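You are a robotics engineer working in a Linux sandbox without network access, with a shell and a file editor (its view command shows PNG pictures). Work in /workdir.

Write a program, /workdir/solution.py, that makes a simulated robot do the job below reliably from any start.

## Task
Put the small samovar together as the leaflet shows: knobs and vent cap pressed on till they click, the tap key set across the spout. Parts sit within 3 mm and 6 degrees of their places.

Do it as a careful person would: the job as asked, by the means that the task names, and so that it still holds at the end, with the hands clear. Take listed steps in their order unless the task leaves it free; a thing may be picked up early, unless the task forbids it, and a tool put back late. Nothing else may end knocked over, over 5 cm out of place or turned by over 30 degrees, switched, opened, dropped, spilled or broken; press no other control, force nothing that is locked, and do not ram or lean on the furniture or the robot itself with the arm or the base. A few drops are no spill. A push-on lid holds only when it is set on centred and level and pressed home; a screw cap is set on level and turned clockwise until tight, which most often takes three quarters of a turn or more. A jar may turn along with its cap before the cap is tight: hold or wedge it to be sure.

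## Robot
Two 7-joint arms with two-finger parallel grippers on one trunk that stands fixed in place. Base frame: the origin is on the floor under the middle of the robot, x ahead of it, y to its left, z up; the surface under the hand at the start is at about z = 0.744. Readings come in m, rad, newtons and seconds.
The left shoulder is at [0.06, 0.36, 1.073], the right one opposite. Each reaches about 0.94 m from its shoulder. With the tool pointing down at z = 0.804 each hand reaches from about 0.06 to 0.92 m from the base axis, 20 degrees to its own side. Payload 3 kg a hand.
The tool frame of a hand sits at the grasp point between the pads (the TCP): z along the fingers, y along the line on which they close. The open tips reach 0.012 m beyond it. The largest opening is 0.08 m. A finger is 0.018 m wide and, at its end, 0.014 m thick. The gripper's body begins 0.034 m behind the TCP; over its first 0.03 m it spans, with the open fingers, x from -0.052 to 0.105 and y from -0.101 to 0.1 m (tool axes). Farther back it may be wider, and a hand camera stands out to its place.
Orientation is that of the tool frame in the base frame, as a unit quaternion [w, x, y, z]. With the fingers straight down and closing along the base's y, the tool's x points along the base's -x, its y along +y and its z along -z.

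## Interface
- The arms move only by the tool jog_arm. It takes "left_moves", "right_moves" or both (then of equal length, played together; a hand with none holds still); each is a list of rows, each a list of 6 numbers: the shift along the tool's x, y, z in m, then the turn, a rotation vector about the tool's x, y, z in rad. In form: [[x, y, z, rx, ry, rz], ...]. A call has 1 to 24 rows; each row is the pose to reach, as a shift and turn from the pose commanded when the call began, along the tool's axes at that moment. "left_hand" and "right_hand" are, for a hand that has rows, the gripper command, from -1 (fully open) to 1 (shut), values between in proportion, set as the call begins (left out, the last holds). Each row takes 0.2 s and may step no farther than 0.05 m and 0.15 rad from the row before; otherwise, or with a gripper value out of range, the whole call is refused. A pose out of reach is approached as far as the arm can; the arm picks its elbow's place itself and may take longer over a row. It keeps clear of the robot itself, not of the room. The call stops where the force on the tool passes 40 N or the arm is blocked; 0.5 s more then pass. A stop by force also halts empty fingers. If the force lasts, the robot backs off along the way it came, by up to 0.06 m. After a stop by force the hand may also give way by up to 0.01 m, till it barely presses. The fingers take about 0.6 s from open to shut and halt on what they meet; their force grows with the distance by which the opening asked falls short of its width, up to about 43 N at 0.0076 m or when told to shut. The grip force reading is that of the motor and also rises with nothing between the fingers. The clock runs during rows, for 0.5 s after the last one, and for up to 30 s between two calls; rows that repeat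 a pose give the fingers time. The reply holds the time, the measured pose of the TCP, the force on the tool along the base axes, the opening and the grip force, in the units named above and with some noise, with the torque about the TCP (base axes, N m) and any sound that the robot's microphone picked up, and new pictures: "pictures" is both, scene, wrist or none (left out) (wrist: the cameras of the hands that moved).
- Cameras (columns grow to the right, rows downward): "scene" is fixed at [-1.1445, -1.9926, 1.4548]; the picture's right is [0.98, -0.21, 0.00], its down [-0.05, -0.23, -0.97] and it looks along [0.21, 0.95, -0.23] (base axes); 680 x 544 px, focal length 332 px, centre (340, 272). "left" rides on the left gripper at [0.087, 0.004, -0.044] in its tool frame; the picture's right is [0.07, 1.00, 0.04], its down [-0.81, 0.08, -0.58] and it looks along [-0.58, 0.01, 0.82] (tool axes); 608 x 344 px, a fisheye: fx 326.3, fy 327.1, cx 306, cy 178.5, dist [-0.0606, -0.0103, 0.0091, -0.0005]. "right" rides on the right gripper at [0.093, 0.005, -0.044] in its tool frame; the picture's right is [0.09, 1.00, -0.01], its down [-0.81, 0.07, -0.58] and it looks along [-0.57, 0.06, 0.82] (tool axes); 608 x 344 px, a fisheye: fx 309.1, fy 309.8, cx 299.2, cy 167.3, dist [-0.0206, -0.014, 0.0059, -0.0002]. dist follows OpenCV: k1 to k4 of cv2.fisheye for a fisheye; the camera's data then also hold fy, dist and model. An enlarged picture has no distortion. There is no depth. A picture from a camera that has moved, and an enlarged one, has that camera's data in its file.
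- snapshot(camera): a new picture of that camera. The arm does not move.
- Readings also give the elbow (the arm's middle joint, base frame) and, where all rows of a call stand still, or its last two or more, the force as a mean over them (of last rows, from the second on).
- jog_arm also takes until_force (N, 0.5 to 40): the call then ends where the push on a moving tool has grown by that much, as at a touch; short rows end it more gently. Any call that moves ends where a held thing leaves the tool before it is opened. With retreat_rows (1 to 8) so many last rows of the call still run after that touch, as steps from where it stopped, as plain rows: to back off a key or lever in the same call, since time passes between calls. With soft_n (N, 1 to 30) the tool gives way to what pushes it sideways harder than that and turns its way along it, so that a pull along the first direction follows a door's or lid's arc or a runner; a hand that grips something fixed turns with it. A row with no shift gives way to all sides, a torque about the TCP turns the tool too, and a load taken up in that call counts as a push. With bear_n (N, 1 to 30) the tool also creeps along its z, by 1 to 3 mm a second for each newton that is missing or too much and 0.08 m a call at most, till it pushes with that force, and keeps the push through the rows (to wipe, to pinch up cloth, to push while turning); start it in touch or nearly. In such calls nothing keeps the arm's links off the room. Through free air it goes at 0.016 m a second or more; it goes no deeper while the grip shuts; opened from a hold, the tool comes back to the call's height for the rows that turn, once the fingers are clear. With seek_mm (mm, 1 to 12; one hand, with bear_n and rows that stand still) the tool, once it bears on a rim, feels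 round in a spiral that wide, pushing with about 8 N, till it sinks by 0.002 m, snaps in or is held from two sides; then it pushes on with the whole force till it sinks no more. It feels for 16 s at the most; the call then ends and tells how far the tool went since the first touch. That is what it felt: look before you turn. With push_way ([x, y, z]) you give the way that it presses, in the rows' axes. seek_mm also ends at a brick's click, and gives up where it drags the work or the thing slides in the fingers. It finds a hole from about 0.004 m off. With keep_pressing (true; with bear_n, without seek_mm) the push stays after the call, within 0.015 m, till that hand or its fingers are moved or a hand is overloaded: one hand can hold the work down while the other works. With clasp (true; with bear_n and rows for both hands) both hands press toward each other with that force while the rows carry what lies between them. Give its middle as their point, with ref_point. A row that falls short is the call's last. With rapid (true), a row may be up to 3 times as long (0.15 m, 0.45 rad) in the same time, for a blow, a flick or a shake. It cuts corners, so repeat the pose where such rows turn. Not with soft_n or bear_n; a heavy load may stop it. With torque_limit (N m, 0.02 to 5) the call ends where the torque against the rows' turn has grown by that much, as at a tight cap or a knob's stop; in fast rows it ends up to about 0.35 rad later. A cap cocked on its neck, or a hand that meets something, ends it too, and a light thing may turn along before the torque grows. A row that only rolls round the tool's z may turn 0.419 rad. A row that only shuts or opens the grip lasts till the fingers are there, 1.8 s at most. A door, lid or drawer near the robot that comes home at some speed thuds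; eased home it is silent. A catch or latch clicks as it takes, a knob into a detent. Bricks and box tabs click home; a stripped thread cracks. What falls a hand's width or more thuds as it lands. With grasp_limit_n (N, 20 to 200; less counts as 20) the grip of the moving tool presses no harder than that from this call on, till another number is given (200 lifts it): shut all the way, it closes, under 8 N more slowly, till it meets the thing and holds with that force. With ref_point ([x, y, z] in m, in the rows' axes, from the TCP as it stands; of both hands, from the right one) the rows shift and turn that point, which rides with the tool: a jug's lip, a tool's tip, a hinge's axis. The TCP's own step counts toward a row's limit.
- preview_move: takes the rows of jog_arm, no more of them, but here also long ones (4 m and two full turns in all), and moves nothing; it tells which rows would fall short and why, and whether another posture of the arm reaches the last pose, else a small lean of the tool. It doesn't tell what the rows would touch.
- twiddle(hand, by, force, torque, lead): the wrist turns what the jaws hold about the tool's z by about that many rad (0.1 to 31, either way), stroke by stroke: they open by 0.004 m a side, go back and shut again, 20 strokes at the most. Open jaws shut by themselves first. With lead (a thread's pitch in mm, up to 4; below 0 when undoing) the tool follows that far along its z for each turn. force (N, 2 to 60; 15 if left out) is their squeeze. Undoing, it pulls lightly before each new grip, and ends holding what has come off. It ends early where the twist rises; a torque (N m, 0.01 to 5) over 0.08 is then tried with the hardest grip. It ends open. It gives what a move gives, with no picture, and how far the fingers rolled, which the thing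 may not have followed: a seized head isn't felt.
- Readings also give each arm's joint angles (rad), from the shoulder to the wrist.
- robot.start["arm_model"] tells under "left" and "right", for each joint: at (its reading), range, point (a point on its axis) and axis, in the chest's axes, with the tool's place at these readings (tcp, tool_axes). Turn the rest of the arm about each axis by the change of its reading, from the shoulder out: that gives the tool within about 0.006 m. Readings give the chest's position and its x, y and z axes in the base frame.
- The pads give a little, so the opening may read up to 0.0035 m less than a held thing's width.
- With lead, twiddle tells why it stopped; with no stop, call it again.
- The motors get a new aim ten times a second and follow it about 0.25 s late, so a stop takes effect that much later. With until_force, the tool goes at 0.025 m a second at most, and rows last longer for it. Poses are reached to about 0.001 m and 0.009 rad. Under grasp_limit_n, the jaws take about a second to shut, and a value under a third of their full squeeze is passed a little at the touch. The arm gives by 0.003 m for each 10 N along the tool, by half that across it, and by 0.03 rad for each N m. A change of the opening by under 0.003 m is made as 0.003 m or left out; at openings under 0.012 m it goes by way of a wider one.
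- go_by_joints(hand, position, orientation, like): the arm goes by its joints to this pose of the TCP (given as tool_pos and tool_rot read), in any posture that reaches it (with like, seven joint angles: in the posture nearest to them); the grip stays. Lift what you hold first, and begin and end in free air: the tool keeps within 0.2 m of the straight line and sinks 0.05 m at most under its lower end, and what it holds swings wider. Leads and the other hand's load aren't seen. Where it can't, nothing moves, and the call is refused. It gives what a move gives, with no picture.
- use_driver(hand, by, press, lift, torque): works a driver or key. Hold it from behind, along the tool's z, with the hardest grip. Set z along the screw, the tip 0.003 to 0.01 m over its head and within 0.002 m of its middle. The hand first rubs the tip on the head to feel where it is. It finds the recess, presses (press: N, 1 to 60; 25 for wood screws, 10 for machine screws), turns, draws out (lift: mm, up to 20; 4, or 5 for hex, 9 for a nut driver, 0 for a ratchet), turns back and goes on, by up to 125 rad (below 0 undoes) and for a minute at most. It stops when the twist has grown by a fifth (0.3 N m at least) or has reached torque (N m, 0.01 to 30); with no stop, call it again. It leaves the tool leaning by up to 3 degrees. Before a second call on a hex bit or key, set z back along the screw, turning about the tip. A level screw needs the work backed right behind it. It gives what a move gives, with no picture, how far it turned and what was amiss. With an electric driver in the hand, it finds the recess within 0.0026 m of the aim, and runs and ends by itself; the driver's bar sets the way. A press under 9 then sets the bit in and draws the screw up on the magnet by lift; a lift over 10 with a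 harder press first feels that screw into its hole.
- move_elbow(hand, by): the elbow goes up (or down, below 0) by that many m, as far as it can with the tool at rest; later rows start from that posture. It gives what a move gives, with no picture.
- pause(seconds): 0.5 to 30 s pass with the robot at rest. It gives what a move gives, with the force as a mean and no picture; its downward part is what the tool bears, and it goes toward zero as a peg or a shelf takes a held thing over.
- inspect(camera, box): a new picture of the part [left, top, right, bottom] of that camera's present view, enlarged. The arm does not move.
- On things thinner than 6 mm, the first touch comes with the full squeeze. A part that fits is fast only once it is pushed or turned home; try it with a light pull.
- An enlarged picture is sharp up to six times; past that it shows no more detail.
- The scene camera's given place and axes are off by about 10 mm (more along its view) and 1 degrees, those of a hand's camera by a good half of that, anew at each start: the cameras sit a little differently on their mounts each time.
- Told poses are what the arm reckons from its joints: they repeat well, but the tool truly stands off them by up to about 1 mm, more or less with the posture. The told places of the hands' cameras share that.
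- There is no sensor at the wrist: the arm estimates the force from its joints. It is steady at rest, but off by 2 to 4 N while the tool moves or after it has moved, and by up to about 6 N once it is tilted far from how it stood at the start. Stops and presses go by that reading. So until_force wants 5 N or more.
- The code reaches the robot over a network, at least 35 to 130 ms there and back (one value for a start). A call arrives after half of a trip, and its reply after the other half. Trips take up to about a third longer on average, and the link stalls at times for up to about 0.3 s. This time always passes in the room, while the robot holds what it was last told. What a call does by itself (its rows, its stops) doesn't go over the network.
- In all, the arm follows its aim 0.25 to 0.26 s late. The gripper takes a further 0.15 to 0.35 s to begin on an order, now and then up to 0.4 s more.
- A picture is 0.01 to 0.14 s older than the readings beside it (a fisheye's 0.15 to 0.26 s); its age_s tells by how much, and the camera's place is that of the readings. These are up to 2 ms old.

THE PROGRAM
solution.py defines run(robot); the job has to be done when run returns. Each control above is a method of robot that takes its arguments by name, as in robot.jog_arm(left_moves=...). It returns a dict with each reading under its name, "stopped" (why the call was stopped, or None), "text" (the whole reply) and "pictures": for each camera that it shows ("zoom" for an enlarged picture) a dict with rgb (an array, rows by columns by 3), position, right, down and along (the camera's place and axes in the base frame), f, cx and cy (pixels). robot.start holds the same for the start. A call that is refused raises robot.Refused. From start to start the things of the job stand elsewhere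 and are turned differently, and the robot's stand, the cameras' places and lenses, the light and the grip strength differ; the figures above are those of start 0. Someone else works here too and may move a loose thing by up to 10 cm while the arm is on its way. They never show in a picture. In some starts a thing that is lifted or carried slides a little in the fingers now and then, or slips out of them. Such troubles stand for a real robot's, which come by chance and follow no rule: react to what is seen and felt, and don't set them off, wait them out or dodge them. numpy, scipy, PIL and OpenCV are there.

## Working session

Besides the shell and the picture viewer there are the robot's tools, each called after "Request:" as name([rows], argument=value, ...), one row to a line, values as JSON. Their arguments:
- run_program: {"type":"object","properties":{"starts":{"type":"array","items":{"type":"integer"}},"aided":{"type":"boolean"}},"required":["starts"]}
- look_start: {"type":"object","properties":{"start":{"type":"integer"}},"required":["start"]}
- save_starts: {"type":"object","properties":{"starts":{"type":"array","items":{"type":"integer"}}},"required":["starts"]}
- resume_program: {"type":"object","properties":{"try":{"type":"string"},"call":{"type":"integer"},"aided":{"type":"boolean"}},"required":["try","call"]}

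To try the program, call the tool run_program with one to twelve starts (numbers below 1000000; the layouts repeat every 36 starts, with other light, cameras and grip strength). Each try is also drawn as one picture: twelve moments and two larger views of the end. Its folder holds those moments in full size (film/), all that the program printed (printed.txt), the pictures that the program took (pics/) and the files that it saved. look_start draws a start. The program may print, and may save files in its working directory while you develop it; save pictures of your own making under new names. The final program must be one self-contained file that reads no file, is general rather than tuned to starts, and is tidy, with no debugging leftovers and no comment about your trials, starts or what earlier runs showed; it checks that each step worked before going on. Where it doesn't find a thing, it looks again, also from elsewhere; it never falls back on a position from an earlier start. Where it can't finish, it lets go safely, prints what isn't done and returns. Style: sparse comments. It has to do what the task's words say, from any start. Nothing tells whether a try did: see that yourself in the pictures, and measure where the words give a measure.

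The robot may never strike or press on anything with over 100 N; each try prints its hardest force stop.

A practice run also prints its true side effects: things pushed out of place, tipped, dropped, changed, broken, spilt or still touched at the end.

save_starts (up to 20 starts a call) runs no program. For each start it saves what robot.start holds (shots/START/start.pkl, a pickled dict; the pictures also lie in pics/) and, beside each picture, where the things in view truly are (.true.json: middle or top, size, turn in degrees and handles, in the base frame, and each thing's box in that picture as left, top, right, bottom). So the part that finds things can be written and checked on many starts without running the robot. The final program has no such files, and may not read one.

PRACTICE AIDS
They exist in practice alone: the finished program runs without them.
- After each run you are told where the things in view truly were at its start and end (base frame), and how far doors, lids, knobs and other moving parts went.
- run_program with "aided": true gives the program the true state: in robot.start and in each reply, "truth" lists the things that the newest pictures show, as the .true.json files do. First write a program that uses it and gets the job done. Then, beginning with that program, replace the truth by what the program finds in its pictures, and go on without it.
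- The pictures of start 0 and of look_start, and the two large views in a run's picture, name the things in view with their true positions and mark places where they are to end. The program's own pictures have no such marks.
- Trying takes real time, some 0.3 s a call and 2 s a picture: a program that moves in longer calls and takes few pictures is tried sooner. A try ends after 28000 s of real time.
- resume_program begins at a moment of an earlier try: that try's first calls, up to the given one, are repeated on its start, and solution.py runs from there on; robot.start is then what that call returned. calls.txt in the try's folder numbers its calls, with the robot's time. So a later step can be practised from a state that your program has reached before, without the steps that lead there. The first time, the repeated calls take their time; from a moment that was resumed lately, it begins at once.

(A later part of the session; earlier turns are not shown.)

```bash
cd /workdir && cat src/d_vision.py
```

```text
# ---------------------------------------------------------------- vision

class Camera:
    """How a hand camera truly sits against its told place."""

    def __init__(self):
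        self.error = np.eye(4)


class View:
    """One picture with its camera model."""

    def __init__(self, picture, camera):
        u, _, v = np.linalg.svd(np.c_[picture["right"], picture["down"], picture["along"]])
        self.told = frame(picture["position"], u @ v)
        self.camera = camera
        self.rgb = np.asarray(picture["rgb"], np.uint8)
        self.size = np.array(self.rgb.shape[1::-1])
        self.f = np.array([picture["f"], picture.get("fy", picture["f"])])
        self.centre = np.array([picture["cx"], picture["cy"]])
        self.dist = picture["dist"] if picture.get("model") == "fisheye" else None
        self.tone = cv2.GaussianBlur(16 * np.sqrt(self.rgb.astype(np.float32) + 8), (0, 0), 0.8)
        self._gaps, self._bare, self._pull = None, None, {}

    @property
    def T(self):
        return self.told @ self.camera.error

    @property
    def eye(self):
        return self.T[:3, 3]

    def bend(self, t):
        return t * np.polyval(np.r_[self.dist[::-1], 1], t * t)

    def pixels(self, Y):
        """Pixels of points given in the camera's own frame."""
        if self.dist is None:
            return self.centre + self.f * Y[..., :2] / np.maximum(Y[..., 2:], 1e-3)
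        r = norm(Y[..., :2])[..., None] + 1e-12
        t = np.minimum(np.arctan2(r, Y[..., 2:]), 1.5)
        return self.centre + self.f * self.bend(t) * Y[..., :2] / r

    def project(self, X):
        return self.pixels(carry(inv(self.T), X))

    def inside(self, uv, border=3):
        return ((uv >= border) & (uv <= self.size - 1 - border)).all(-1)

    def pixel_size(self, X):
        return norm(X - self.eye) / self.f[0]

    def gaps(self):
        """Distance in pixels to the nearest edge, for each of eight edge directions."""
        if self._gaps is None:
            gx, gy = (cv2.Scharr(self.tone, cv2.CV_32F, a, 1 - a, scale=1 / 32) for a in (1, 0))
            xx, yy, xy = (gx * gx).sum(2), (gy * gy).sum(2), (gx * gy).sum(2)
            way = 0.5 * np.arctan2(2 * xy, xx - yy)
            size = 20 * np.sqrt((xx + yy + np.hypot(xx - yy, 2 * xy)) / 2)
            low = max(40.0, 3.5 * float(np.percentile(size, 25)))
            edge = cv2.Canny((size * np.cos(way)).astype(np.int16), (size * np.sin(way)).astype(np.int16),
                             low, 1.7 * low, L2gradient=True) > 0
            self._gaps = np.array([
                cv2.distanceTransform((~edge | (np.cos(2 * way - k * np.pi / 4) < 0.72)).astype(np.uint8),
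                                      cv2.DIST_L2, 3) for k in range(8)])
        return self._gaps

    def pull(self, blur):
        """Nearness to an edge by direction, lessened where edges crowd."""
        if blur not in self._pull:
            near = np.exp(-0.5 * (np.minimum(self.gaps(), 6 * blur) / blur) ** 2)
            box = (int(12 * blur) | 1,) * 2
            self._pull = {blur: np.array([m - 0.6 * cv2.blur(m, box) for m in near])}
        return self._pull[blur]

    def bare(self):
        """Where a whole picture shows the bare table top."""
        if self._bare is None:
            fine, broad = (norm(np.concatenate(np.gradient(tone, axis=(0, 1)), 2))
                           for tone in (self.tone, cv2.GaussianBlur(self.tone, (0, 0), 2.5)))
            sharp = cv2.GaussianBlur(fine - 1.15 * broad, (0, 0), 0.7) > max(1.3, 2.2 * np.percentile(fine, 25))
            labels, n = ndimage.label(ndimage.distance_transform_edt(~sharp) > 3.5)
            votes = np.bincount(self.sample(labels, self.project(grid(*WORK_AREA, 0.01, TABLE_GUESS)), 0).ravel(),
                                minlength=n + 1)
            votes[0] = 0
            tones = np.array([ndimage.mean(self.tone[..., c], labels, np.arange(n + 1)) for c in range(3)]).T
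            main = tones[votes.argmax()]
            alike = (norm(unit(tones) - unit(main)) < 0.015) & (np.abs(norm(tones) / norm(main) - 1) < 0.15)
            core = ((np.bincount(labels.ravel()) > 5000) & (votes > 40) & alike)[labels]
            self._bare = ndimage.distance_transform_edt(~core) <= 3 if core.any() else core
        return self._bare

    def sample(self, image, uv, outside):
        seen = self.inside(uv, 0)
        uv = np.where(seen[..., None], uv, 0).round().astype(int)
        return np.where(seen, image[uv[..., 1], uv[..., 0]], outside)

    def silhouette(self, shape, T):
        mask = np.zeros(self.rgb.shape[:2], np.uint8)
        for rings in shape.rings:
            uv = np.clip(self.project(carry(T, rings)), -4000, 4000).round().astype(np.int32)
            for a, b in zip(uv, uv[1:]):
                cv2.fillConvexPoly(mask, cv2.convexHull(np.r_[a, b]), 1)
        return mask


class Trace:
    """The edges of a posed shape that a view should show."""

    def __init__(self, shape, T, view, others=(), count=170):
        eye = carry(np.linalg.inv(T), view.eye)
        pixel = view.pixel_size(carry(T, shape.middle))
        step = max(min(shape.radius, 250 * pixel) * 2 * np.pi / count, pixel)
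        X, tangents, outline = shape.edges(eye, step)
        keep = view.inside(view.project(carry(T, X)))
        keep[keep] = ~shape.hides(X[keep], eye)
        for other, pose in others:
            keep[keep] = ~other.hides(carry(inv(pose) @ T, X[keep]), carry(inv(pose), view.eye))
        self.view, self.X = view, X[keep]
        self.uv = view.project(carry(T, self.X))
        along = unit(view.project(carry(T, self.X + 1e-4 * tangents[keep])) - self.uv)
        self.normal = np.c_[-along[:, 1], along[:, 0]]
        self.way = np.round(heading(self.normal.T) * 8 / np.pi).astype(int) % 8
        self.weight = np.where(outline[keep], 1.0, 0.5)
        self.tolerance = np.hypot(1.4, 0.12 * MM / pixel)

    def support(self):
        """The share of these edges that the picture has."""
        u, v = self.uv.round().astype(int).T
        near = np.exp(-0.5 * (self.view.gaps()[self.way, v, u] / self.tolerance) ** 2)
        return (near * self.weight).sum() / (self.weight.sum() + 5)

    def slide(self, shifts, blur):
        """How well the edges match at each of many pixel shifts."""
        uv = (self.uv.round().astype(int) + shifts.round().astype(int)[:, None])
        seen = self.view.inside(uv, 0)
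        uv[~seen] = 0
        near = self.view.pull(blur)[self.way, uv[..., 1], uv[..., 0]] * seen
        return near @ self.weight / (self.weight.sum() + 5)

    def offsets(self, reach):
        """How far along its normal each point's edge lies, and how much it counts."""
        if not len(self.X):
            return np.zeros(0), np.zeros(0)
        k = np.arange(-reach - 1, reach + 1.01, 0.5)
        line = self.uv[:, None] + self.normal[:, None] * k[:, None]
        side = (self.normal[:, ::-1] * [1.3, -1.3])[:, None]
        tone = sum(cv2.remap(self.view.tone, (line + s * side).astype(np.float32), None, cv2.INTER_LINEAR,
                             borderMode=cv2.BORDER_REPLICATE) for s in (-1, 0, 1)) / 3
        g = norm(tone[:, 2:] - tone[:, :-2])
        a, b, c, k = g[:, :-2], g[:, 1:-1], g[:, 2:], k[2:-2]
        merit = ((b >= c) & (b > a)) * b / (b + 12) * np.exp(-0.5 * (k / (0.7 * reach)) ** 2)
        best = np.arange(len(g)), merit.argmax(1)
        a, b, c = a[best], b[best], c[best]
        off = k[best[1]] + 0.25 * np.clip((a - c) / np.minimum(a - 2 * b + c, -1e-6), -1, 1)
        trust = (merit[best] > 0) * np.clip((b - 2) / 4, 0, 1)
        return off, self.weight * trust / (1 + (off / max(0.7, reach / 2.5)) ** 2) ** 2


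def nudged(T, pivot, x, axes=np.eye(3)):
    """T shifted by x[:3] and turned by x[3:] about a point of its own, both along the given axes."""
    c = carry(T, pivot)
    R = rot(axes @ x[3:6])
    return frame(c - R @ c + axes @ x[:3], R) @ T


def adjust(shape, views, place, x, doubt, reaches, others=(), count=170):
    """Fits parameters x to the pictures' edges. place(x, k) is the shape's pose for view k."""
    x = np.array(x, float)
    for reach in reaches:
        H, g = np.diag(doubt ** -2.0), -x / doubt ** 2
        for k, view in enumerate(views):
            trace = Trace(shape, place(x, k), view, others, count)
            off, weight = trace.offsets(reach)
            moved = np.array([carry(place(x + 1e-5 * e, k), trace.X) for e in np.eye(len(x))])
            J = ((view.project(moved) - trace.uv) * trace.normal).sum(2) / 1e-5
            weight = weight / max(2.0, reach / 2) ** 2
            H, g = H + (J * weight) @ J.T, g + J @ (weight * off)
        x += np.linalg.solve(H, g)
    return x


def disc_grid(radius, step):
    k = np.arange(-np.floor(radius / step), np.floor(radius / step) + 1) * step
    points = np.stack(np.meshgrid(k, k), -1).reshape(-1, 2)
    return points[norm(points) <= radius]


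def scan(shape, guesses, views, radius, level, others=()):
    """Slides each guess about, level or across the view. Gives (score, guess, shift), best first."""
    middle = carry(guesses[0], shape.middle)
    pixel = min(view.pixel_size(middle) for view in views)
    blur = float(np.clip(np.round(max(shape.radius / 40, radius / 30) / pixel), 2, 6))
    across = unit(np.cross(middle - views[0].eye, views[0].T[:3, 1]))
    plane = np.eye(3)[:2] if level else np.array([across, unit(np.cross(across, middle - views[0].eye))])
    shifts = disc_grid(radius, 1.2 * blur * pixel) @ plane
    found = []
    for T in guesses:
        middle = carry(T, shape.middle)
        score = np.mean([Trace(shape, T, view, others, 90).slide(
            view.project(middle + shifts) - view.project(middle), blur) for view in views], 0)
        found.append((score.max(), T, shifts[score.argmax()]))
    return sorted(found, key=lambda f: -f[0])


def locate(shape, guesses, views, radius, doubt, level=True, axes=np.eye(3), others=(), tries=3):
    """The pose near one of the guesses that fits the views best, and its support.

    doubt gives how far the truth may be from a guess along and about the axes, in mm and degrees.
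    """
    doubt = np.array(doubt) * np.repeat([MM, DEG], 3)
    pixel = min(view.pixel_size(carry(guesses[0], shape.middle)) for view in views)
    widest = np.clip((1.5 * MM + shape.radius / 20) / pixel, 6, 30)
    reaches = np.r_[widest, widest, np.geomspace(widest, 2, 9), 2].round()
    fits = []
    for _, guess, shift in scan(shape, guesses, views, radius, level, others)[:tries]:
        def place(x, _=0):
            return nudged(guess, shape.middle, x, axes)
        start = np.r_[shift @ axes, 0, 0, 0]
        T = place(adjust(shape, views, place, start, doubt, reaches, others))
        fits.append((T, np.mean([Trace(shape, T, view, others).support() for view in views])))
    return max(fits, key=lambda f: f[1])


def relief(views, table):
    """Cells of the table top, and how high what stands on each may be."""
    cells = grid(*TABLE_AREA, CELL, table)
    heights = np.zeros(cells.shape[:2])
    solid = np.ones(heights.shape, bool)
    for level in np.r_[5:70:5, 70:301:15] * MM:
        for view in views:
            solid[solid] = ~view.sample(view.bare(), view.project(cells[solid] + level * UP), False)
        heights[solid] = level
    return cells, heights


def on_bare(X, views):
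    """The share of these points that lie before bare table in the pictures, leaving out the worst."""
    shares = sorted(view.sample(view.bare(), view.project(X), False).mean() for view in views)
    return sum(shares[:-1]) / max(len(shares) - 1, 1)


def specks(X, views):
    """Which of these points lie in a small island of the bare table in two pictures or more."""
    count = 0
    for view in views:
        labels, _ = ndimage.label(~view.bare())
        areas = np.bincount(labels.ravel())
        count += view.sample(((areas > 40) & (areas < 600))[labels], view.project(X), False)
    return count > 1


def sighting(shape, T, view):
    """Where one picture alone puts a shape that is roughly at T."""
    ray = unit(carry(T, shape.middle) - view.eye)
    guesses = [shifted(T, d * MM * ray) for d in (0, -12, 12, -24, 24)]
    return locate(shape, guesses, [view], 30 * MM, (20, 20, 20, 0.5, 0.5, 3), level=False, tries=2)


def calibrate(shape, T, views, reaches, sightings=()):
    """Fits an upright shape's place and size along with the cameras' seats. Gives its pose and scale."""
    cameras = list(dict.fromkeys(view.camera for view in views))

    def pose(x):
        return frame(T[:3, 3] + x[:3], rot_z(x[3]) @ T[:3, :3])

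    def error(x, camera):
        e = x[5 + 6 * cameras.index(camera):][:6]
        return frame(e[:3], rot(e[3:]))

    def place(x, k):
        view = views[k]
        return view.T @ inv(view.told @ error(x, view.camera)) @ pose(x) @ np.diag([1 + x[4]] * 3 + [1])

    def misfit(x):
        X = shape.corners[::50]
        return np.concatenate([x / doubt] + [
            (view.project(carry(place(x, k), X)) - view.project(carry(seen, X))).ravel()
            * support ** 2 * view.pixel_size(T[:3, 3]) / MM
            for k, (view, (seen, support)) in enumerate(zip(views, sightings))])

    x = np.concatenate([np.zeros(5)] + [np.r_[c.error[:3, 3], rotvec(c.error[:3, :3])] for c in cameras])
    doubt = np.r_[0.03, 0.03, 0.02, 0.3, 0.05, np.tile([5 * MM, 5 * MM, 12 * MM] + [0.6 * DEG] * 3, len(cameras))]
    if sightings:
        x = least_squares(misfit, x, x_scale=doubt, loss="soft_l1").x
    x = adjust(shape, views, place, x, doubt, reaches, count=240)
    for camera in cameras:
        camera.error = error(x, camera)
    return pose(x), shape.scale * (1 + x[4])


def find_body(views):
    """A first pose and scale of the body, from whole pictures."""
    cells, heights = relief(views, TABLE_GUESS)
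    r = CELL * norm(np.mgrid[-30:31, -30:31].T)
    tall = cv2.filter2D((heights > 0.14) * 1.0, -1, (r < 0.03) / (r < 0.03).sum())
    alone = cv2.filter2D((heights < 0.07) * 1.0, -1, (r > 0.08) / (r > 0.08).sum())
    spot = cells.reshape(-1, 3)[(tall * alone).argmax()]
    lathes = make_kit(1.0)["body"].lathes
    trunks = [Shape(lathes[:1], scale) for scale in (0.92, 0.96, 1.0, 1.04, 1.08)]
    (_, T, shift), trunk = max(((scan(trunk, [frame(spot + z * UP) for z in (-0.01, 0, 0.01)], views, 0.05, True)[0],
                                 trunk) for trunk in trunks), key=lambda f: f[0][0])
    T, scale = calibrate(trunk, shifted(T, shift), views, (10, 10, 8, 8, 6, 6, 4, 4, 3, 3))
    trunk, fittings = Shape(lathes[:1], scale), Shape(lathes[1:], scale)
    turns = scan(fittings, [T @ frame(R=rot_z(a * DEG)) for a in range(0, 360, 4)], views, 0, True, [(trunk, T)])
    T = max(turns, key=lambda f: f[0] - on_bare(carry(f[1], fittings.cloud), views))[1]
    return calibrate(Shape(lathes, scale), T, views, (6, 4, 4, 3, 3, 2))
```

```bash
cd /workdir && cat src/f_kin.py src/g_arm.py
```

```text
# ---------------------------------------------------------------- arms

CROSSING = slice(8, 31)


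class Chain:
    """An arm's kinematics, for many postures at once."""

    def __init__(self, model, chest):
        self.points = carry(chest, model["point"])
        self.axes = unit(np.array(model["axis"])) @ chest[:3, :3].T
        self.tool = chest @ frame(model["tcp"], rot(rotvec(np.array(model["tool_axes"]).T)))
        self.zero = np.array(model["at"])
        self.low, self.high = np.array(model["range"]).T
        self.shoulder = self.points[0]
        self.side = np.sign(self.shoulder[1])
        self.skews = [np.cross(np.eye(3), axis) for axis in self.axes]

    def forward(self, q):
        """Tool poses, and the joints' points and axes."""
        R, p = np.tile(np.eye(3), (len(q), 1, 1)), np.zeros((len(q), 3))
        P, A = np.empty((2, len(q), 7, 3))
        for j, K in enumerate(self.skews):
            P[:, j], A[:, j] = R @ self.points[j] + p, R @ self.axes[j]
            t = (q[:, j] - self.zero[j])[:, None, None]
            R = R @ (np.eye(3) + np.sin(t) * K + (1 - np.cos(t)) * (K @ K))
            p = P[:, j] - R @ self.points[j]
        T = np.tile(np.eye(4), (len(q), 1, 1))
        T[:, :3, :3], T[:, :3, 3] = R, p
        return T @ self.tool, P, A

    def follow(self, q, paths):
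        """The joint angles along each path of poses, and how much room they keep (rad)."""
        q = np.array(np.broadcast_to(q, (len(paths), 7)))
        track, room = [], []
        for goal in paths.swapaxes(0, 1):
            before = q
            for _ in range(3):
                T, P, A = self.forward(q)
                E = goal[:, :3, :3] @ T[:, :3, :3].swapaxes(1, 2)
                twist = (E - E.swapaxes(1, 2))[:, [2, 0, 1], [1, 2, 0]] / 2
                miss = np.c_[goal[:, :3, 3] - T[:, :3, 3], twist]
                J = np.concatenate([np.cross(A, T[:, None, :3, 3] - P), A], 2)
                step = J @ np.linalg.solve(J.swapaxes(1, 2) @ J + 1e-5 * np.eye(6), miss[..., None])
                q = q + np.clip(step[..., 0], -0.4, 0.4)
            limits = np.minimum(q - self.low, self.high - q).min(1)
            lost = (norm(miss) > 0.004) | (np.abs(q - before).max(1) > 0.7)
            room.append(np.where(lost, -1, np.minimum(limits, q[:, 3] - STRAIGHT_ELBOW)))
            track.append(q)
        return np.stack(track, 1), np.stack(room, 1)

    def swung(self, q, by):
        """The posture with the same tool pose and the elbow swung round the line to the wrist."""
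        T = self.forward(q[None])[0]
        for _ in range(8):
            _, P, A = (x[0] for x in self.forward(q[None]))
            free = np.linalg.svd(np.c_[np.cross(A, T[0, :3, 3] - P), A].T)[2][-1]
            round_line = np.cross(unit(P[5] - P[0]), P[3] - P[0])
            rate = free[:3] @ np.cross(A[:3], P[3] - P[:3]) @ round_line / (round_line @ round_line)
            q = self.follow(q + free * np.clip(by / 8 / rate, -0.4, 0.4), T[None])[0][0, 0]
        return q

    def spheres(self, q):
        """Centres and radii of spheres that cover the links."""
        T, P, A = self.forward(q)
        wrist, elbow, bulge = P[:, 5], P[:, 3], -self.side * A[:, 5]
        back = A[:, 4] * np.sign(((elbow - wrist) * A[:, 4]).sum(1))[:, None]
        balls = [(T[:, :3, 3] - d * T[:, :3, 2], 0.047) for d in (0.135, 0.16, 0.19, 0.22, 0.245)]
        balls += [(wrist + d * bulge, 0.057) for d in (-0.01, 0.025, 0.055, 0.08)]
        balls += [((wrist + balls[3][0]) / 2, 0.05)]
        balls += [(wrist + d * back + 0.08 * bulge, 0.038) for d in (0.06, 0.1, 0.14)]
        balls += [(wrist + 0.18 * back + 0.04 * bulge, 0.055)]
        balls += [(wrist + d * back, 0.062) for d in (0.22, 0.27, 0.32)]
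        balls += [(elbow + d * A[:, 3], 0.07) for d in (-0.05, 0.05)]
        balls += [(elbow + t * (P[:, 0] - elbow), 0.1) for t in (0.4, 0.7, 1)]
        return np.stack([c for c, _ in balls], 1), np.array([r for _, r in balls])

    def stance(self, T):
        """Poses as position, lean and a heading that doesn't wrap within the wrist's range."""
        z = T[..., :3, 2]
        lean = unit(np.cross(-UP, z)) * np.arccos(np.clip(-z[..., 2:], -1, 1))
        x = Rotation.from_rotvec(-lean).apply(-T[..., :3, 0])
        middle = heading((T[..., :3, 3] - 0.2 * z - self.shoulder).T) - self.side * np.pi / 4
        turn = middle + wrap(heading(x.T) - middle)
        return np.concatenate([T[..., :3, 3], lean, turn[..., None]], -1)

    def paths(self, start, goals, height, draw_in=0.0):
        """Paths that rise, cross over at a height (or one for each step) and come down."""
        b = self.stance(goals)
        a = np.broadcast_to(self.stance(start), b.shape)
        tops = []
        for end, z in zip((a, b), np.atleast_1d(height)[[0, -1]]):
            top = end.copy()
            top[:, 2] = np.maximum(top[:, 2], z)
            inward = unit(self.shoulder[:2] - top[:, :2])
            top[:, :2] += inward * draw_in * (top[:, 2:3] - end[:, 2:3])
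            tops.append(top)
        s = np.concatenate([np.linspace(a, tops[0], 8, endpoint=False, axis=1),
                            np.linspace(tops[0], tops[1], 22, endpoint=False, axis=1),
                            np.linspace(tops[1], b, 9, axis=1)], 1)
        if np.ndim(height):
            s[:, CROSSING, 2] = height
        flat = s.reshape(-1, 7)
        T = np.tile(np.eye(4), (len(flat), 1, 1))
        turned = Rotation.from_rotvec(flat[:, 3:6]) * Rotation.from_rotvec(flat[:, 6:] * UP)
        T[:, :3, :3], T[:, :3, 3] = turned.as_matrix() @ DOWN, flat[:, :3]
        return T.reshape(len(b), -1, 4, 4)


def hand_boxes(opening):
    """Boxes that cover the hand, margins included, as (centre, half size) in the tool frame."""
    y = opening / MM / 2
    fingers = [(-9.5, 9.5, y, y + 15, -7, 10.5), (-7.5, 7.5, y, y + 15, -7, 12.5),
               (-11, 11, y + 4, y + 22, -20, -6), (-12, 12, y + 10, y + 28, -34, -18)]
    boxes = fingers + [(a, b, -d, -c, e, f) for a, b, c, d, e, f in fingers] + [
        (-20, 20, -106, 106, -60, -32.5), (-25, 25, -107, 107, -140, -45),
        (-36, 36, -95, 95, -140, -75), (-55, -25, -20, 20, -90, -44),
        (68, 112, -20, 20, -90, -42), (25, 75, -10, 10, -105, -66)]
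    boxes = np.array(boxes).reshape(-1, 3, 2) * MM
    return boxes.mean(2), (boxes[..., 1] - boxes[..., 0]) / 2


def hand_corners(opening):
    centre, half = hand_boxes(opening)
    signs = np.array([(a, b, c) for a in (-1, 1) for b in (-1, 1) for c in (-1, 1)])
    return centre[:, None] + half[:, None] * signs


FINGERTIPS = hand_corners(0)[:2].reshape(-1, 3)


class Fingers:
    """The fingers, as something that hides a held part from the camera."""

    def __init__(self, opening):
        self.centre, self.half = (boxes[:8] for boxes in hand_boxes(opening))

    def hides(self, X, eye):
        ray = (eye - X)[:, None] + 1e-12
        a, b = ((self.centre + s * self.half - X[:, None]) / ray for s in (-1, 1))
        return (np.maximum(a, b).min(2) > np.minimum(a, b).max(2).clip(0)).any(1)


class Arm:
    """One arm with its gripper and camera."""

    def __init__(self, robot, name):
        self.robot, self.name = robot, name
        start = robot.start
        chest = frame(start["chest position"], np.array(start["chest axes"]).T)
        self.chain = Chain(start["arm_model"][name], chest)
        self.side = self.chain.side
        self.home = frame([0.33, 0.56 * self.side, 1.12], DOWN)
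        self.clicked = False
        self.read(start)
        self.goal = frame(self.pose[:3, 3], self.chain.tool[:3, :3])
        self.opening = self.width
        self.camera = Camera()
        self.lens = View(start["pictures"][name], self.camera)
        self.mount = inv(self.goal) @ self.lens.told
        q = self.q * [0, 1, 0, 1, 0, 1, 1]
        q[0] = self.bearing(self.home[:3, 3]) * self.chain.axes[0, 2]
        path = self.chain.paths(self.chain.forward(q[None])[0][0], self.home[None], 0)
        self.posture = self.chain.follow(q, path)[0][0, -1]
        self.load, self.hold, self.origin, self.held_width = None, None, None, 0

    def read(self, reply):
        w, x, y, z = reply[f"{self.name}_tool_rot"]
        self.pose = frame(reply[f"{self.name}_tool_pos"], Rotation.from_quat([x, y, z, w]).as_matrix())
        self.q = np.array(reply[f"{self.name}_joint angles"])
        self.width = reply[f"{self.name}_grip_width"]
        self.force = np.array(reply[f"{self.name}_force"])
        self.squeeze = reply[f"{self.name}_gripper_force"]
        self.clicked |= any(line.startswith("heard") and ("snap" in line or "click" in line)
                            for line in reply["text"].splitlines())
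        self.still = False

    def run(self, poses, step=45 * MM, **options):
        """Goes through the poses. Gives the reason if it was stopped."""
        rows = []
        for A, B in zip([self.goal] + list(poses), poses):
            shift, turn = apart(A, B)
            n = int(max(shift / step, turn / 0.14)) + 1
            rows += [between(A, B, (k + 1) / n) for k in range(n)]
        for batch in (rows[k:k + 24] for k in range(0, len(rows), 24)):
            steps = [inv(self.goal) @ T for T in batch]
            options[f"{self.name}_moves"] = [np.r_[T[:3, 3], rotvec(T[:3, :3])].tolist() for T in steps]
            reply = self.robot.jog_arm(**options)
            self.read(reply)
            self.goal = batch[-1]
            shift, turn = apart(self.goal, self.pose)
            if reply["stopped"] or shift > 1.5 * MM or turn > DEG:
                self.goal = frame(self.pose[:3, 3], (self.pose if turn > DEG else self.goal)[:3, :3])
            if reply["stopped"]:
                return reply["stopped"]
        return None

    def reach(self, T, within=1.2 * MM):
        """Takes out what error a move to T has left."""
        for _ in range(3):
            if within < apart(self.pose, T)[0] < 20 * MM:
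                self.run([frame(self.goal[:3, 3] + T[:3, 3] - self.pose[:3, 3], T[:3, :3])])
        shift, turn = apart(self.pose, T)
        return shift < max(within, 3 * MM) and turn < 2 * DEG

    def take_posture(self, T, q):
        x, y, z, w = Rotation.from_matrix(T[:3, :3]).as_quat().tolist()
        try:
            reply = self.robot.go_by_joints(hand=self.name, position=T[:3, 3].tolist(),
                                            orientation=[w, x, y, z], like=q.tolist())
        except self.robot.Refused as refusal:
            return str(refusal)
        self.read(reply)
        self.goal = self.pose if reply["stopped"] else T
        return reply["stopped"]

    def room_at(self, poses):
        """How far from their limits the joints would be at each pose (rad)."""
        room = self.chain.follow(self.posture, self.chain.paths(self.home, poses, 0)[:, CROSSING])[1]
        return np.where(room.min(1) > -1, room[:, -1], -1)

    def grip(self, opening, **options):
        self.opening = float(np.clip(opening, 0, WIDEST))
        options[f"{self.name}_hand"] = 1 - 2 * self.opening / WIDEST
        for _ in range(3):
            if not self.run([self.goal] * 2, **options):
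                break

    def open(self):
        if self.opening < WIDEST:
            self.grip(WIDEST)

    def rest(self):
        if not self.still:
            self.read(self.robot.pause(seconds=0.5))
            self.still = True

    def view_from(self, T):
        """The camera's geometry with the tool at T."""
        view = copy.copy(self.lens)
        view.told = T @ self.mount
        return view

    def snapshot(self):
        self.rest()
        return View(self.robot.snapshot(camera=self.name)["pictures"][self.name], self.camera)

    def zoom(self, X, radius):
        """An enlarged picture of the ball round X."""
        self.rest()
        view = self.view_from(self.pose)
        side = int(np.clip(2 * radius / view.pixel_size(X), 56, view.size.min()))
        corner = np.clip(view.project(X) - side / 2, 0, view.size - side).astype(int).tolist()
        reply = self.robot.inspect(camera=self.name, box=corner + [c + side for c in corner])
        return View(reply["pictures"]["zoom"], self.camera)

    def sight(self, X, azimuth, elevation, distance):
        """The tool pose from which the camera looks at X."""
        mount = self.mount @ self.camera.error
        R = rot_z(azimuth) @ rot_y(elevation - np.arcsin(mount[2, 2])) @ DOWN
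        return frame(X - R @ carry(mount, [0, 0, distance]), R)

    def bearing(self, X):
        return heading(X - self.chain.shoulder)
```

```bash
cd /workdir && cat src/h_room.py
```

```text
# ---------------------------------------------------------------- the room

Route = namedtuple("Route", "path swing end")
SWINGS = (0, 0.5, -0.5, 1.0, -1.0)


class Thing:
    """A part and where it is."""

    def __init__(self, name, shape, T, score=1.0):
        self.name, self.shape, self.T, self.score = name, shape, T, score
        self.seated = False

    @property
    def sure(self):
        return self.score > (0.64 if self.name in DARK else 0.7)

    @property
    def middle(self):
        return carry(self.T, self.shape.middle)

    @property
    def spot(self):
        return np.r_[self.middle[:2], carry(self.T, self.shape.corners)[:, 2].min()]

    @property
    def cloud(self):
        return carry(self.T, self.shape.cloud)

    @property
    def opening(self):
        return self.size("width") + 10 * MM

    def size(self, what):
        return getattr(PARTS[self.name], what) * MM * self.shape.scale


class Obstacles:
    """Points that the hand, its load and the arm must keep off."""

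    def __init__(self, points, table):
        self.points, self.table, self.tree = points, table, cKDTree(points)

    def gap(self, X, limit):
        near = self.tree.query(X, distance_upper_bound=limit)[0]
        return np.minimum(np.minimum(near, limit), X[..., 2] - self.table)

    def hand_gap(self, T, opening, limit=20 * MM):
        centre, half = hand_boxes(opening)
        local = carry(inv(T), self.points)
        near = (local > (centre - half).min(0) - limit) & (local < (centre + half).max(0) + limit)
        gap = norm(np.maximum(np.abs(local[near.all(1), None] - centre) - half, 0)).min(initial=limit)
        return min(gap, 4 * (carry(T, hand_corners(opening))[..., 2].min() - self.table))

    def loaded_gap(self, T, opening, load, limit):
        gap = self.hand_gap(T, opening, limit)
        return gap if load is None else min(gap, self.gap(carry(T, load), limit).min())

    def passable(self, path, opening, load, margin):
        """Whether a path keeps the margin, or nearly as much as its ends do."""
        ends = [(T, self.loaded_gap(T, opening, load, margin)) for T in (path[0], path[-1])]
        for T in path[1:-1]:
            needed = min(gap + 0.1 * apart(T, end)[0] for end, gap in ends)
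            if self.loaded_gap(T, opening, load, margin) < 0.7 * min(needed, margin) - MM:
                return False
        return True

    def skim(self, path, opening, load, margin):
        """The heights that carry a load along a path just clear of what is under it."""
        outline = np.r_[load, hand_corners(opening).reshape(-1, 3)]
        heights = []
        for T in path:
            floor = self.table + margin - (outline @ T[2, :3]).min()
            z = floor + 0.26
            while z > floor:
                spare = self.loaded_gap(shifted(T, (z - T[2, 3]) * UP), opening, load, 0.08) - margin
                if spare < 3 * MM:
                    break
                z = max(floor, z - spare - 4 * MM)
            heights.append(z)
        heights[0], heights[-1] = path[0, 2, 3], path[-1, 2, 3]
        k = np.arange(len(path))
        return (heights - 50 * MM * np.maximum(np.abs(k[:, None] - k) - 0.7, 0)).max(1)


def leaflet_points(cells, blocked):
    """The leaflet is a sheet that leans back from the straight front of a large blocked region."""
    far = cells[:, 0, 0] > 0.66
    x, y = cells[far, 0, 0][blocked[far].argmax(0)], cells[0, :, 1]
    inner = (x > 0.68) & (x < 1.0)
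    if inner.sum() < 10:
        return np.zeros((0, 3))
    x, y = x[inner], y[inner]
    lines = [(slope, a - slope * b) for slope in np.arange(-0.6, 0.6, 0.02) for a, b in zip(x[::4], y[::4])]
    line = max(lines, key=lambda line: (np.abs(np.polyval(line, y) - x) < 6 * MM).sum())
    y = y[np.abs(np.polyval(line, y) - x) < 20 * MM]
    y = np.arange(y.min() - CELL, y.max() + 3 * CELL, 2 * CELL)
    foot = np.c_[np.polyval(line, y), y, 0 * y + cells[0, 0, 2]]
    back = 0.52 * unit(np.array([1, -line[0], 0]))
    levels = np.arange(0, 0.29, 0.01)
    return np.concatenate([foot + z * (UP + back) for z in levels]
                          + [foot[[0, -1]] + z * UP + d * back for z in levels for d in np.arange(z, 0.36, 0.02)])


def thinned(path, step):
    kept = [path[0]]
    for T, after in zip(path[1:], path[2:]):
        shift, turn = apart(kept[-1], after)
        bent = angle(T[:3, 3] - kept[-1][:3, 3], after[:3, 3] - T[:3, 3]) > 0.3
        if shift > step - MM or turn > 0.135 or (bent and apart(kept[-1], T)[0] > MM):
            kept.append(T)
    return kept[1:] + [path[-1]]


def stroke(*poses):
    return np.array([poses[0]] + [between(A, B, k / 5) for A, B in zip(poses, poses[1:]) for k in range(1, 6)])


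class Room:
    """What stands on the table, how to look at it and how to get the arms round it."""

    def __init__(self, robot):
        self.arms = [Arm(robot, name) for name in ("left", "right")]
        self.table = TABLE_GUESS
        self.kit, self.body, self.things = None, None, []
        self.clutter = grid(*TABLE_AREA, 0.02, TABLE_GUESS + 0.28).reshape(-1, 3)
        self.spots = np.zeros((0, 3))
        self.spurned = []

    def obstacles(self, without=None):
        points = [self.clutter] + [thing.cloud for thing in self.things if thing is not without]
        if self.body:
            points.append(carry(self.body.T, self.kit["trim"].cloud))
        return Obstacles(np.concatenate(points), self.table)

    def on_table(self, T):
        return T[2, 3] < self.table + 0.068

    def rise(self, thing, T):
        """How far a thing at T has to go up to be free."""
        return 22 * MM if self.on_table(T) else thing.size("travel") + HOVER

    def links_clear(self, arm, track, obstacles, slack):
        centres, radii = arm.chain.spheres(track)
        other = self.arms[arm is self.arms[0]]
        theirs, sizes = other.chain.spheres(other.posture[None])
        return ((obstacles.gap(centres, 0.12) > radii + 8 * MM * slack).all()
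                and (norm(centres[:, :, None] - theirs[0]) > radii[:, None] + sizes + 0.03 * slack).all()
                and centres[:, :9, 0].min() > 0.14 + 0.02 * slack and centres[..., 0].max() < 0.99 - 0.02 * slack)

    def route(self, arm, start, q, poses, opening, obstacles, load=None, margin=20 * MM, low=False, slack=1):
        """A free way to the first of the poses, from which the arm can go straight on through the others."""
        top = max(start[2, 3], poses[0][2, 3])
        high = max(top + 0.02, self.table + 0.3)
        ways = [(0, 0), (top, 0), (top + 0.05, 0), (top, 0.6), (high, 0), (high, 0.6), (high + 0.07, 0),
                (high + 0.07, 0.5), (high + 0.07, -0.5), (high + 0.07, 1.2)]
        if low:
            heights = obstacles.skim(arm.chain.paths(start, poses[0][None], 0)[0, CROSSING], opening, load, margin)
            ways[:0] = [(np.maximum(heights, self.table + z), 0) for z in (0, 0.08, 0.13)]
        paths = np.concatenate([arm.chain.paths(start, poses[0][None], *way) for way in ways])
        onward = np.tile(stroke(*poses), (len(ways), 1, 1, 1))
        out, back = paths[:, :-8], np.concatenate([paths[:, -9:], onward], 1)
        tracks, room = arm.chain.follow(q, out)
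        good = room.min(1) > np.clip(room[:, 0] - 0.01, -0.3, 0.05 * slack)
        for swing in SWINGS if len(poses) > 1 else (0,):
            if not good.any():
                break
            chosen = np.flatnonzero(good)
            turned = np.array([arm.chain.swung(q, swing) if swing else q for q in tracks[chosen, -1]])
            for k, like, track, room in zip(chosen, turned, *arm.chain.follow(turned, back[chosen])):
                if room.min() > 0.05 * slack and self.links_clear(arm, track, obstacles, slack):
                    good[k] = (self.links_clear(arm, tracks[k], obstacles, slack)
                               and obstacles.passable(paths[k], opening, load, margin))
                    if good[k]:
                        return Route(paths[k], like if swing else None, track[-1])
        return None

    def go(self, arm, *poses, margin=20 * MM, slacks=(1, 0), within=2.5 * MM):
        """Takes the hand to the first of the poses. False if there is no way."""
        shift, turn = apart(arm.goal, poses[0])
        if shift < 5 * MM and turn < DEG and len(poses) == 1:
            return True
        load = arm.load and carry(arm.hold, arm.load.shape.cloud)
        obstacles = self.obstacles(arm.load)
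        for slack in slacks:
            route = self.route(arm, arm.goal, arm.q, poses, arm.width, obstacles, load, margin, bool(arm.load), slack)
            if route:
                break
        else:
            return False

        def travel(path, step=(32 if arm.load else 45) * MM):
            return arm.run(thinned(path, step), step)

        if route.swing is None:
            stop = travel(route.path)
        else:
            stop = travel(route.path[:-8]) or arm.take_posture(arm.goal, route.swing) or travel(route.path[-9:])
        if stop or not arm.reach(poses[0], within):
            raise Lost(f"the {arm.name} arm was stopped on its way" if stop else f"the {arm.name} arm fell short")
        return True

    def visit(self, arm, T, margin=20 * MM):
        """Takes an empty hand to a viewpoint. False if it doesn't get there."""
        try:
            return self.go(arm, T, margin=margin, slacks=(1,), within=20 * MM)
        except Lost:
            return False

    def park(self, arm, leeway=0.4):
        for back in (0, 0, 0.06):
            try:
                if self.go(arm, arm.home, slacks=(1, 0, -2), within=20 * MM):
                    break
            except Lost:
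                pass
            rise = max(0, self.table + 0.36 - arm.goal[2, 3])
            arm.run([shifted(arm.goal, np.array([-back, 0, rise]))], until_force=15)
        if np.abs(arm.q - arm.posture).max() > leeway or apart(arm.pose, arm.home)[0] > 0.02:
            arm.take_posture(arm.home, arm.posture)

    def make_way(self, arm):
        self.park(self.arms[arm is self.arms[0]])

    def nearest_arms(self, X):
        return sorted(self.arms, key=lambda arm: norm(X - arm.chain.shoulder) + 0.3 * norm(X - arm.pose[:3, 3]))

    def overview(self, offset=0.0):
        """Whole pictures of the table from all sides."""
        views = []
        for arm in self.arms:
            self.make_way(arm)
            self.park(arm)
            arm.open()
            for x, y, turn in ((0.38, 0.25, 0), (0.66, 0.12, -20), (0.68, 0.5, -90)):
                R = rot_z(arm.side * turn * DEG)
                if self.visit(arm, frame([x, arm.side * y, 1.15] + arm.side * offset * R[:, 1], R @ DOWN)):
                    views.append(arm.snapshot())
        return views

    def survey(self, views):
        """Maps what is in the way. Gives the cells that hold something not yet known."""
        cells, heights = relief(views, self.table)
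        wide = ndimage.binary_opening(np.pad(heights > 0, 12, constant_values=True), np.ones((11, 11)))
        labels, _ = ndimage.label(wide[12:-12, 12:-12] & ~self.covered(cells))
        blocked = np.isin(labels, labels[(heights > 0.29) & (labels > 0)])
        rest = (heights > 0) | specks(cells + 8 * MM * UP, views)
        rest &= ~ndimage.binary_dilation(blocked, iterations=2) & ~self.covered(cells)
        top = cv2.convexHull(np.argwhere(heights.T == 0).astype(np.int32))
        top = cv2.fillConvexPoly(np.zeros(rest.shape, np.uint8), top, 1)
        rest &= ndimage.binary_erosion(top, iterations=5) & (cells[..., 0] < 0.98)
        self.clutter = np.concatenate([leaflet_points(cells, blocked)] + [
            cells[rest & (heights >= z)] + z * UP for z in np.arange(5, 70, 6) * MM])
        self.spots = cells[ndimage.distance_transform_edt(np.pad(~blocked, 1))[1:-1, 1:-1] * CELL > 0.09]
        return cells, rest

    def covered(self, cells):
        clouds = [thing.cloud for thing in self.things] + [carry(self.body.T, self.kit["trim"].cloud)]
        points = np.concatenate(clouds)
        low = np.concatenate([cloud[:, 2] < self.table + (0.02 if thing is self.body else 0.07)
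                              for thing, cloud in zip(self.things + [self.body], clouds)])
        return cKDTree(points[low, :2]).query(cells[..., :2], distance_upper_bound=0.01)[0] < 8 * MM

    def measure_body(self, offset):
        """Finds the body, and by it the table's height, the parts' size and how the cameras sit.

        Gives the whole pictures of the table, or None if the pictures don't bear the result out.
        """
        for arm in self.arms:
            arm.camera.error = np.eye(4)
        overview = self.overview(offset)
        self.set_body(*find_body(overview))
        self.survey(overview)
        views = []
        for arm in self.arms[::-1]:
            self.make_way(arm)
            for turn, elevation, distance in ((60, 30, 0.36), (40, 70, 0.25), (-50, 50, 0.24),
                                              (-15, 15, 0.24), (0, 50, 0.42)):
                for ease in (0, 0.25, 0.5, 0.75, 1):
                    azimuth = arm.bearing(self.body.middle) - arm.side * turn * (1 - ease) * DEG
                    pitch = (elevation + ease * (40 - elevation)) * DEG
                    stand = arm.sight(self.body.middle, azimuth, pitch, distance + 0.04 * ease)
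                    if self.visit(arm, stand, 40 * MM):
                        views.append(arm.zoom(self.body.middle, 0.14))
                        break
        shape, T = self.body.shape, self.body.T
        sightings = [sighting(shape, T, view) for view in views]
        self.set_body(*calibrate(shape, T, views, (6, 4, 3, 2, 2), sightings))
        supports = [Trace(self.body.shape, self.body.T, view).support() for view in views]
        return overview if len(views) > 6 and np.sort(supports)[1] > 0.45 else None

    def set_body(self, T, scale):
        self.kit, self.table = make_kit(scale), T[2, 3]
        self.body = Thing("body", self.kit["body"], T)
        self.body.seated = True
        self.things = [self.body]

    def move_body(self, T):
        change = T @ inv(self.body.T)
        for thing in self.things:
            if thing.seated:
                thing.T = change @ thing.T

    def follow_body(self, overview=()):
        """Measures anew where the body stands."""
        body = self.body
        if on_bare(body.cloud, overview) > 0.02:
            guesses = [body.T @ spun(a * DEG) for a in range(0, 360, 6)]
            self.move_body(locate(body.shape, guesses, overview, 0.14, (200, 200) + ON_TABLE[2:])[0])
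            self.survey(overview)
        view = self.peer(body.middle, 0.14, 0.36, body)
        if view:
            guesses = [body.T @ spun(a * DEG) for a in range(-12, 13, 4)]
            T, support = locate(body.shape, guesses, [view], 25 * MM, ON_TABLE, others=self.around(body.middle, 0.1, body))
            if support > 0.5:
                self.move_body(T)

    def peer(self, X, radius, distance, thing=None, turns=(0, 40, -40, 80, -80, 120, -120)):
        """An enlarged picture of the ball round X from where nothing else hides it, or None."""
        obstacles = self.obstacles()
        others = [other.cloud for other in self.things if not (thing and other.seated)]
        blinds = cKDTree(np.concatenate(others + [self.clutter[norm(self.clutter - X) > radius], [X - UP]]))

        def in_sight(eye):
            return blinds.query(np.linspace(X + 25 * MM * unit(eye - X), eye, 80))[0].min() > 12 * MM

        for arm in self.arms:
            view = arm.view_from(arm.pose)
            ray = X - view.eye
            if (0 in turns and view.inside(view.project(X), 0.8 * radius / view.pixel_size(X))
                    and angle(ray, view.T[:3, 2]) < 20 * DEG and angle(ray, -UP) < 55 * DEG
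                    and norm(ray) < 1.4 * distance and in_sight(view.eye)):
                return arm.zoom(X, radius)
        for elevation, arm, turn in itertools.product((50, 35, 70), self.nearest_arms(X), turns):
            T = arm.sight(X, arm.bearing(X) - arm.side * turn * DEG, elevation * DEG, distance)
            if (in_sight(arm.view_from(T).eye) and obstacles.hand_gap(T, WIDEST) >= 20 * MM
                    and arm.room_at(T[None])[0] > 0.15):
                self.make_way(arm)
                if self.visit(arm, T):
                    arm.open()
                    return arm.zoom(X, radius)
        return None

    def wanted(self):
        """The parts that aren't surely found."""
        return [name for name in PARTS if sum(thing.sure for thing in self.named(name)) < STEPS.count(name)]

    def take_stock(self, overview):
        """Looks closely at whatever the whole pictures show on the table."""
        self.things = [thing for thing in self.things
                       if thing.seated or (thing.sure and on_bare(thing.cloud, overview) < 0.04)]
        cells, unknown = self.survey(overview)
        closeups = []
        while unknown.any() and self.wanted():
            depth = ndimage.gaussian_filter(ndimage.distance_transform_edt(unknown), 1) * unknown
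            spot, size = cells.reshape(-1, 3)[depth.argmax()], depth.max() * CELL
            if size < 1.5 * MM:
                break
            view = next((view for X, view in closeups if norm(X - spot) < 32 * MM), None)
            if view is None:
                view = self.peer(spot + 20 * MM * UP, 55 * MM + size / 2, 0.3)
                closeups += [(spot, view)] if view else []
            thing = view and self.identify(self.wanted(), spot, view, overview)
            if thing:
                self.add(thing)
                unknown &= ~self.covered(cells)
            unknown &= norm(cells - spot) > max(size, 10 * MM) + CELL
        self.survey(overview)

    def add(self, thing):
        self.things.append(thing)
        same = self.named(thing.name)
        if len(same) > STEPS.count(thing.name):
            self.things.remove(min(same, key=lambda other: other.score + other.seated))

    def named(self, name):
        return [thing for thing in self.things if thing.name == name]

    def around(self, X, radius, without=None):
        """The shapes and poses of the things that may hide a place."""
        return [(thing.shape, thing.T) for thing in self.things
                if thing is not without and norm(thing.middle - X) < radius + thing.shape.radius]

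    def identify(self, names, spot, view, overview=(), radius=18 * MM, without=None):
        """The part that stands or lies near this spot of a level surface, or None."""
        found = []
        for name in names:
            shape = self.kit[name]
            for tilt in PARTS[name].rests:
                count = 1 if tilt % 180 == 0 and name not in KEYED else 24
                guesses = [shape.lying(spot, 2 * np.pi * k / count, tilt * DEG) for k in range(count)]
                if min(on_bare(carry(T, shape.cloud[::9]), overview) for T in guesses) > 0.5:
                    continue
                T, support = locate(shape, guesses, [view], radius, ON_TABLE, others=self.around(spot, 0.05, without))
                thing = Thing(name, shape, T, support - 2 * on_bare(carry(T, shape.cloud), overview))
                taken = any(norm(other.middle - thing.middle) < 15 * MM for other in self.things if other is not without)
                if thing.score > 0.58 and not taken and coloured_like(thing, view):
                    found.append(thing)
        return max(found, key=lambda thing: thing.score, default=None)


def coloured_like(thing, view):
    """Whether the pixels within a thing are dark or not, as that part is."""
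    inside = view.silhouette(thing.shape, thing.T) > 0
    if inside.sum() < 50:
        return False
    light = np.median(view.rgb[inside], axis=0) / (np.median(view.rgb[~inside], axis=0) + 1)
    return light.max() < 0.7 if thing.name in DARK else light.max() > 0.4
```

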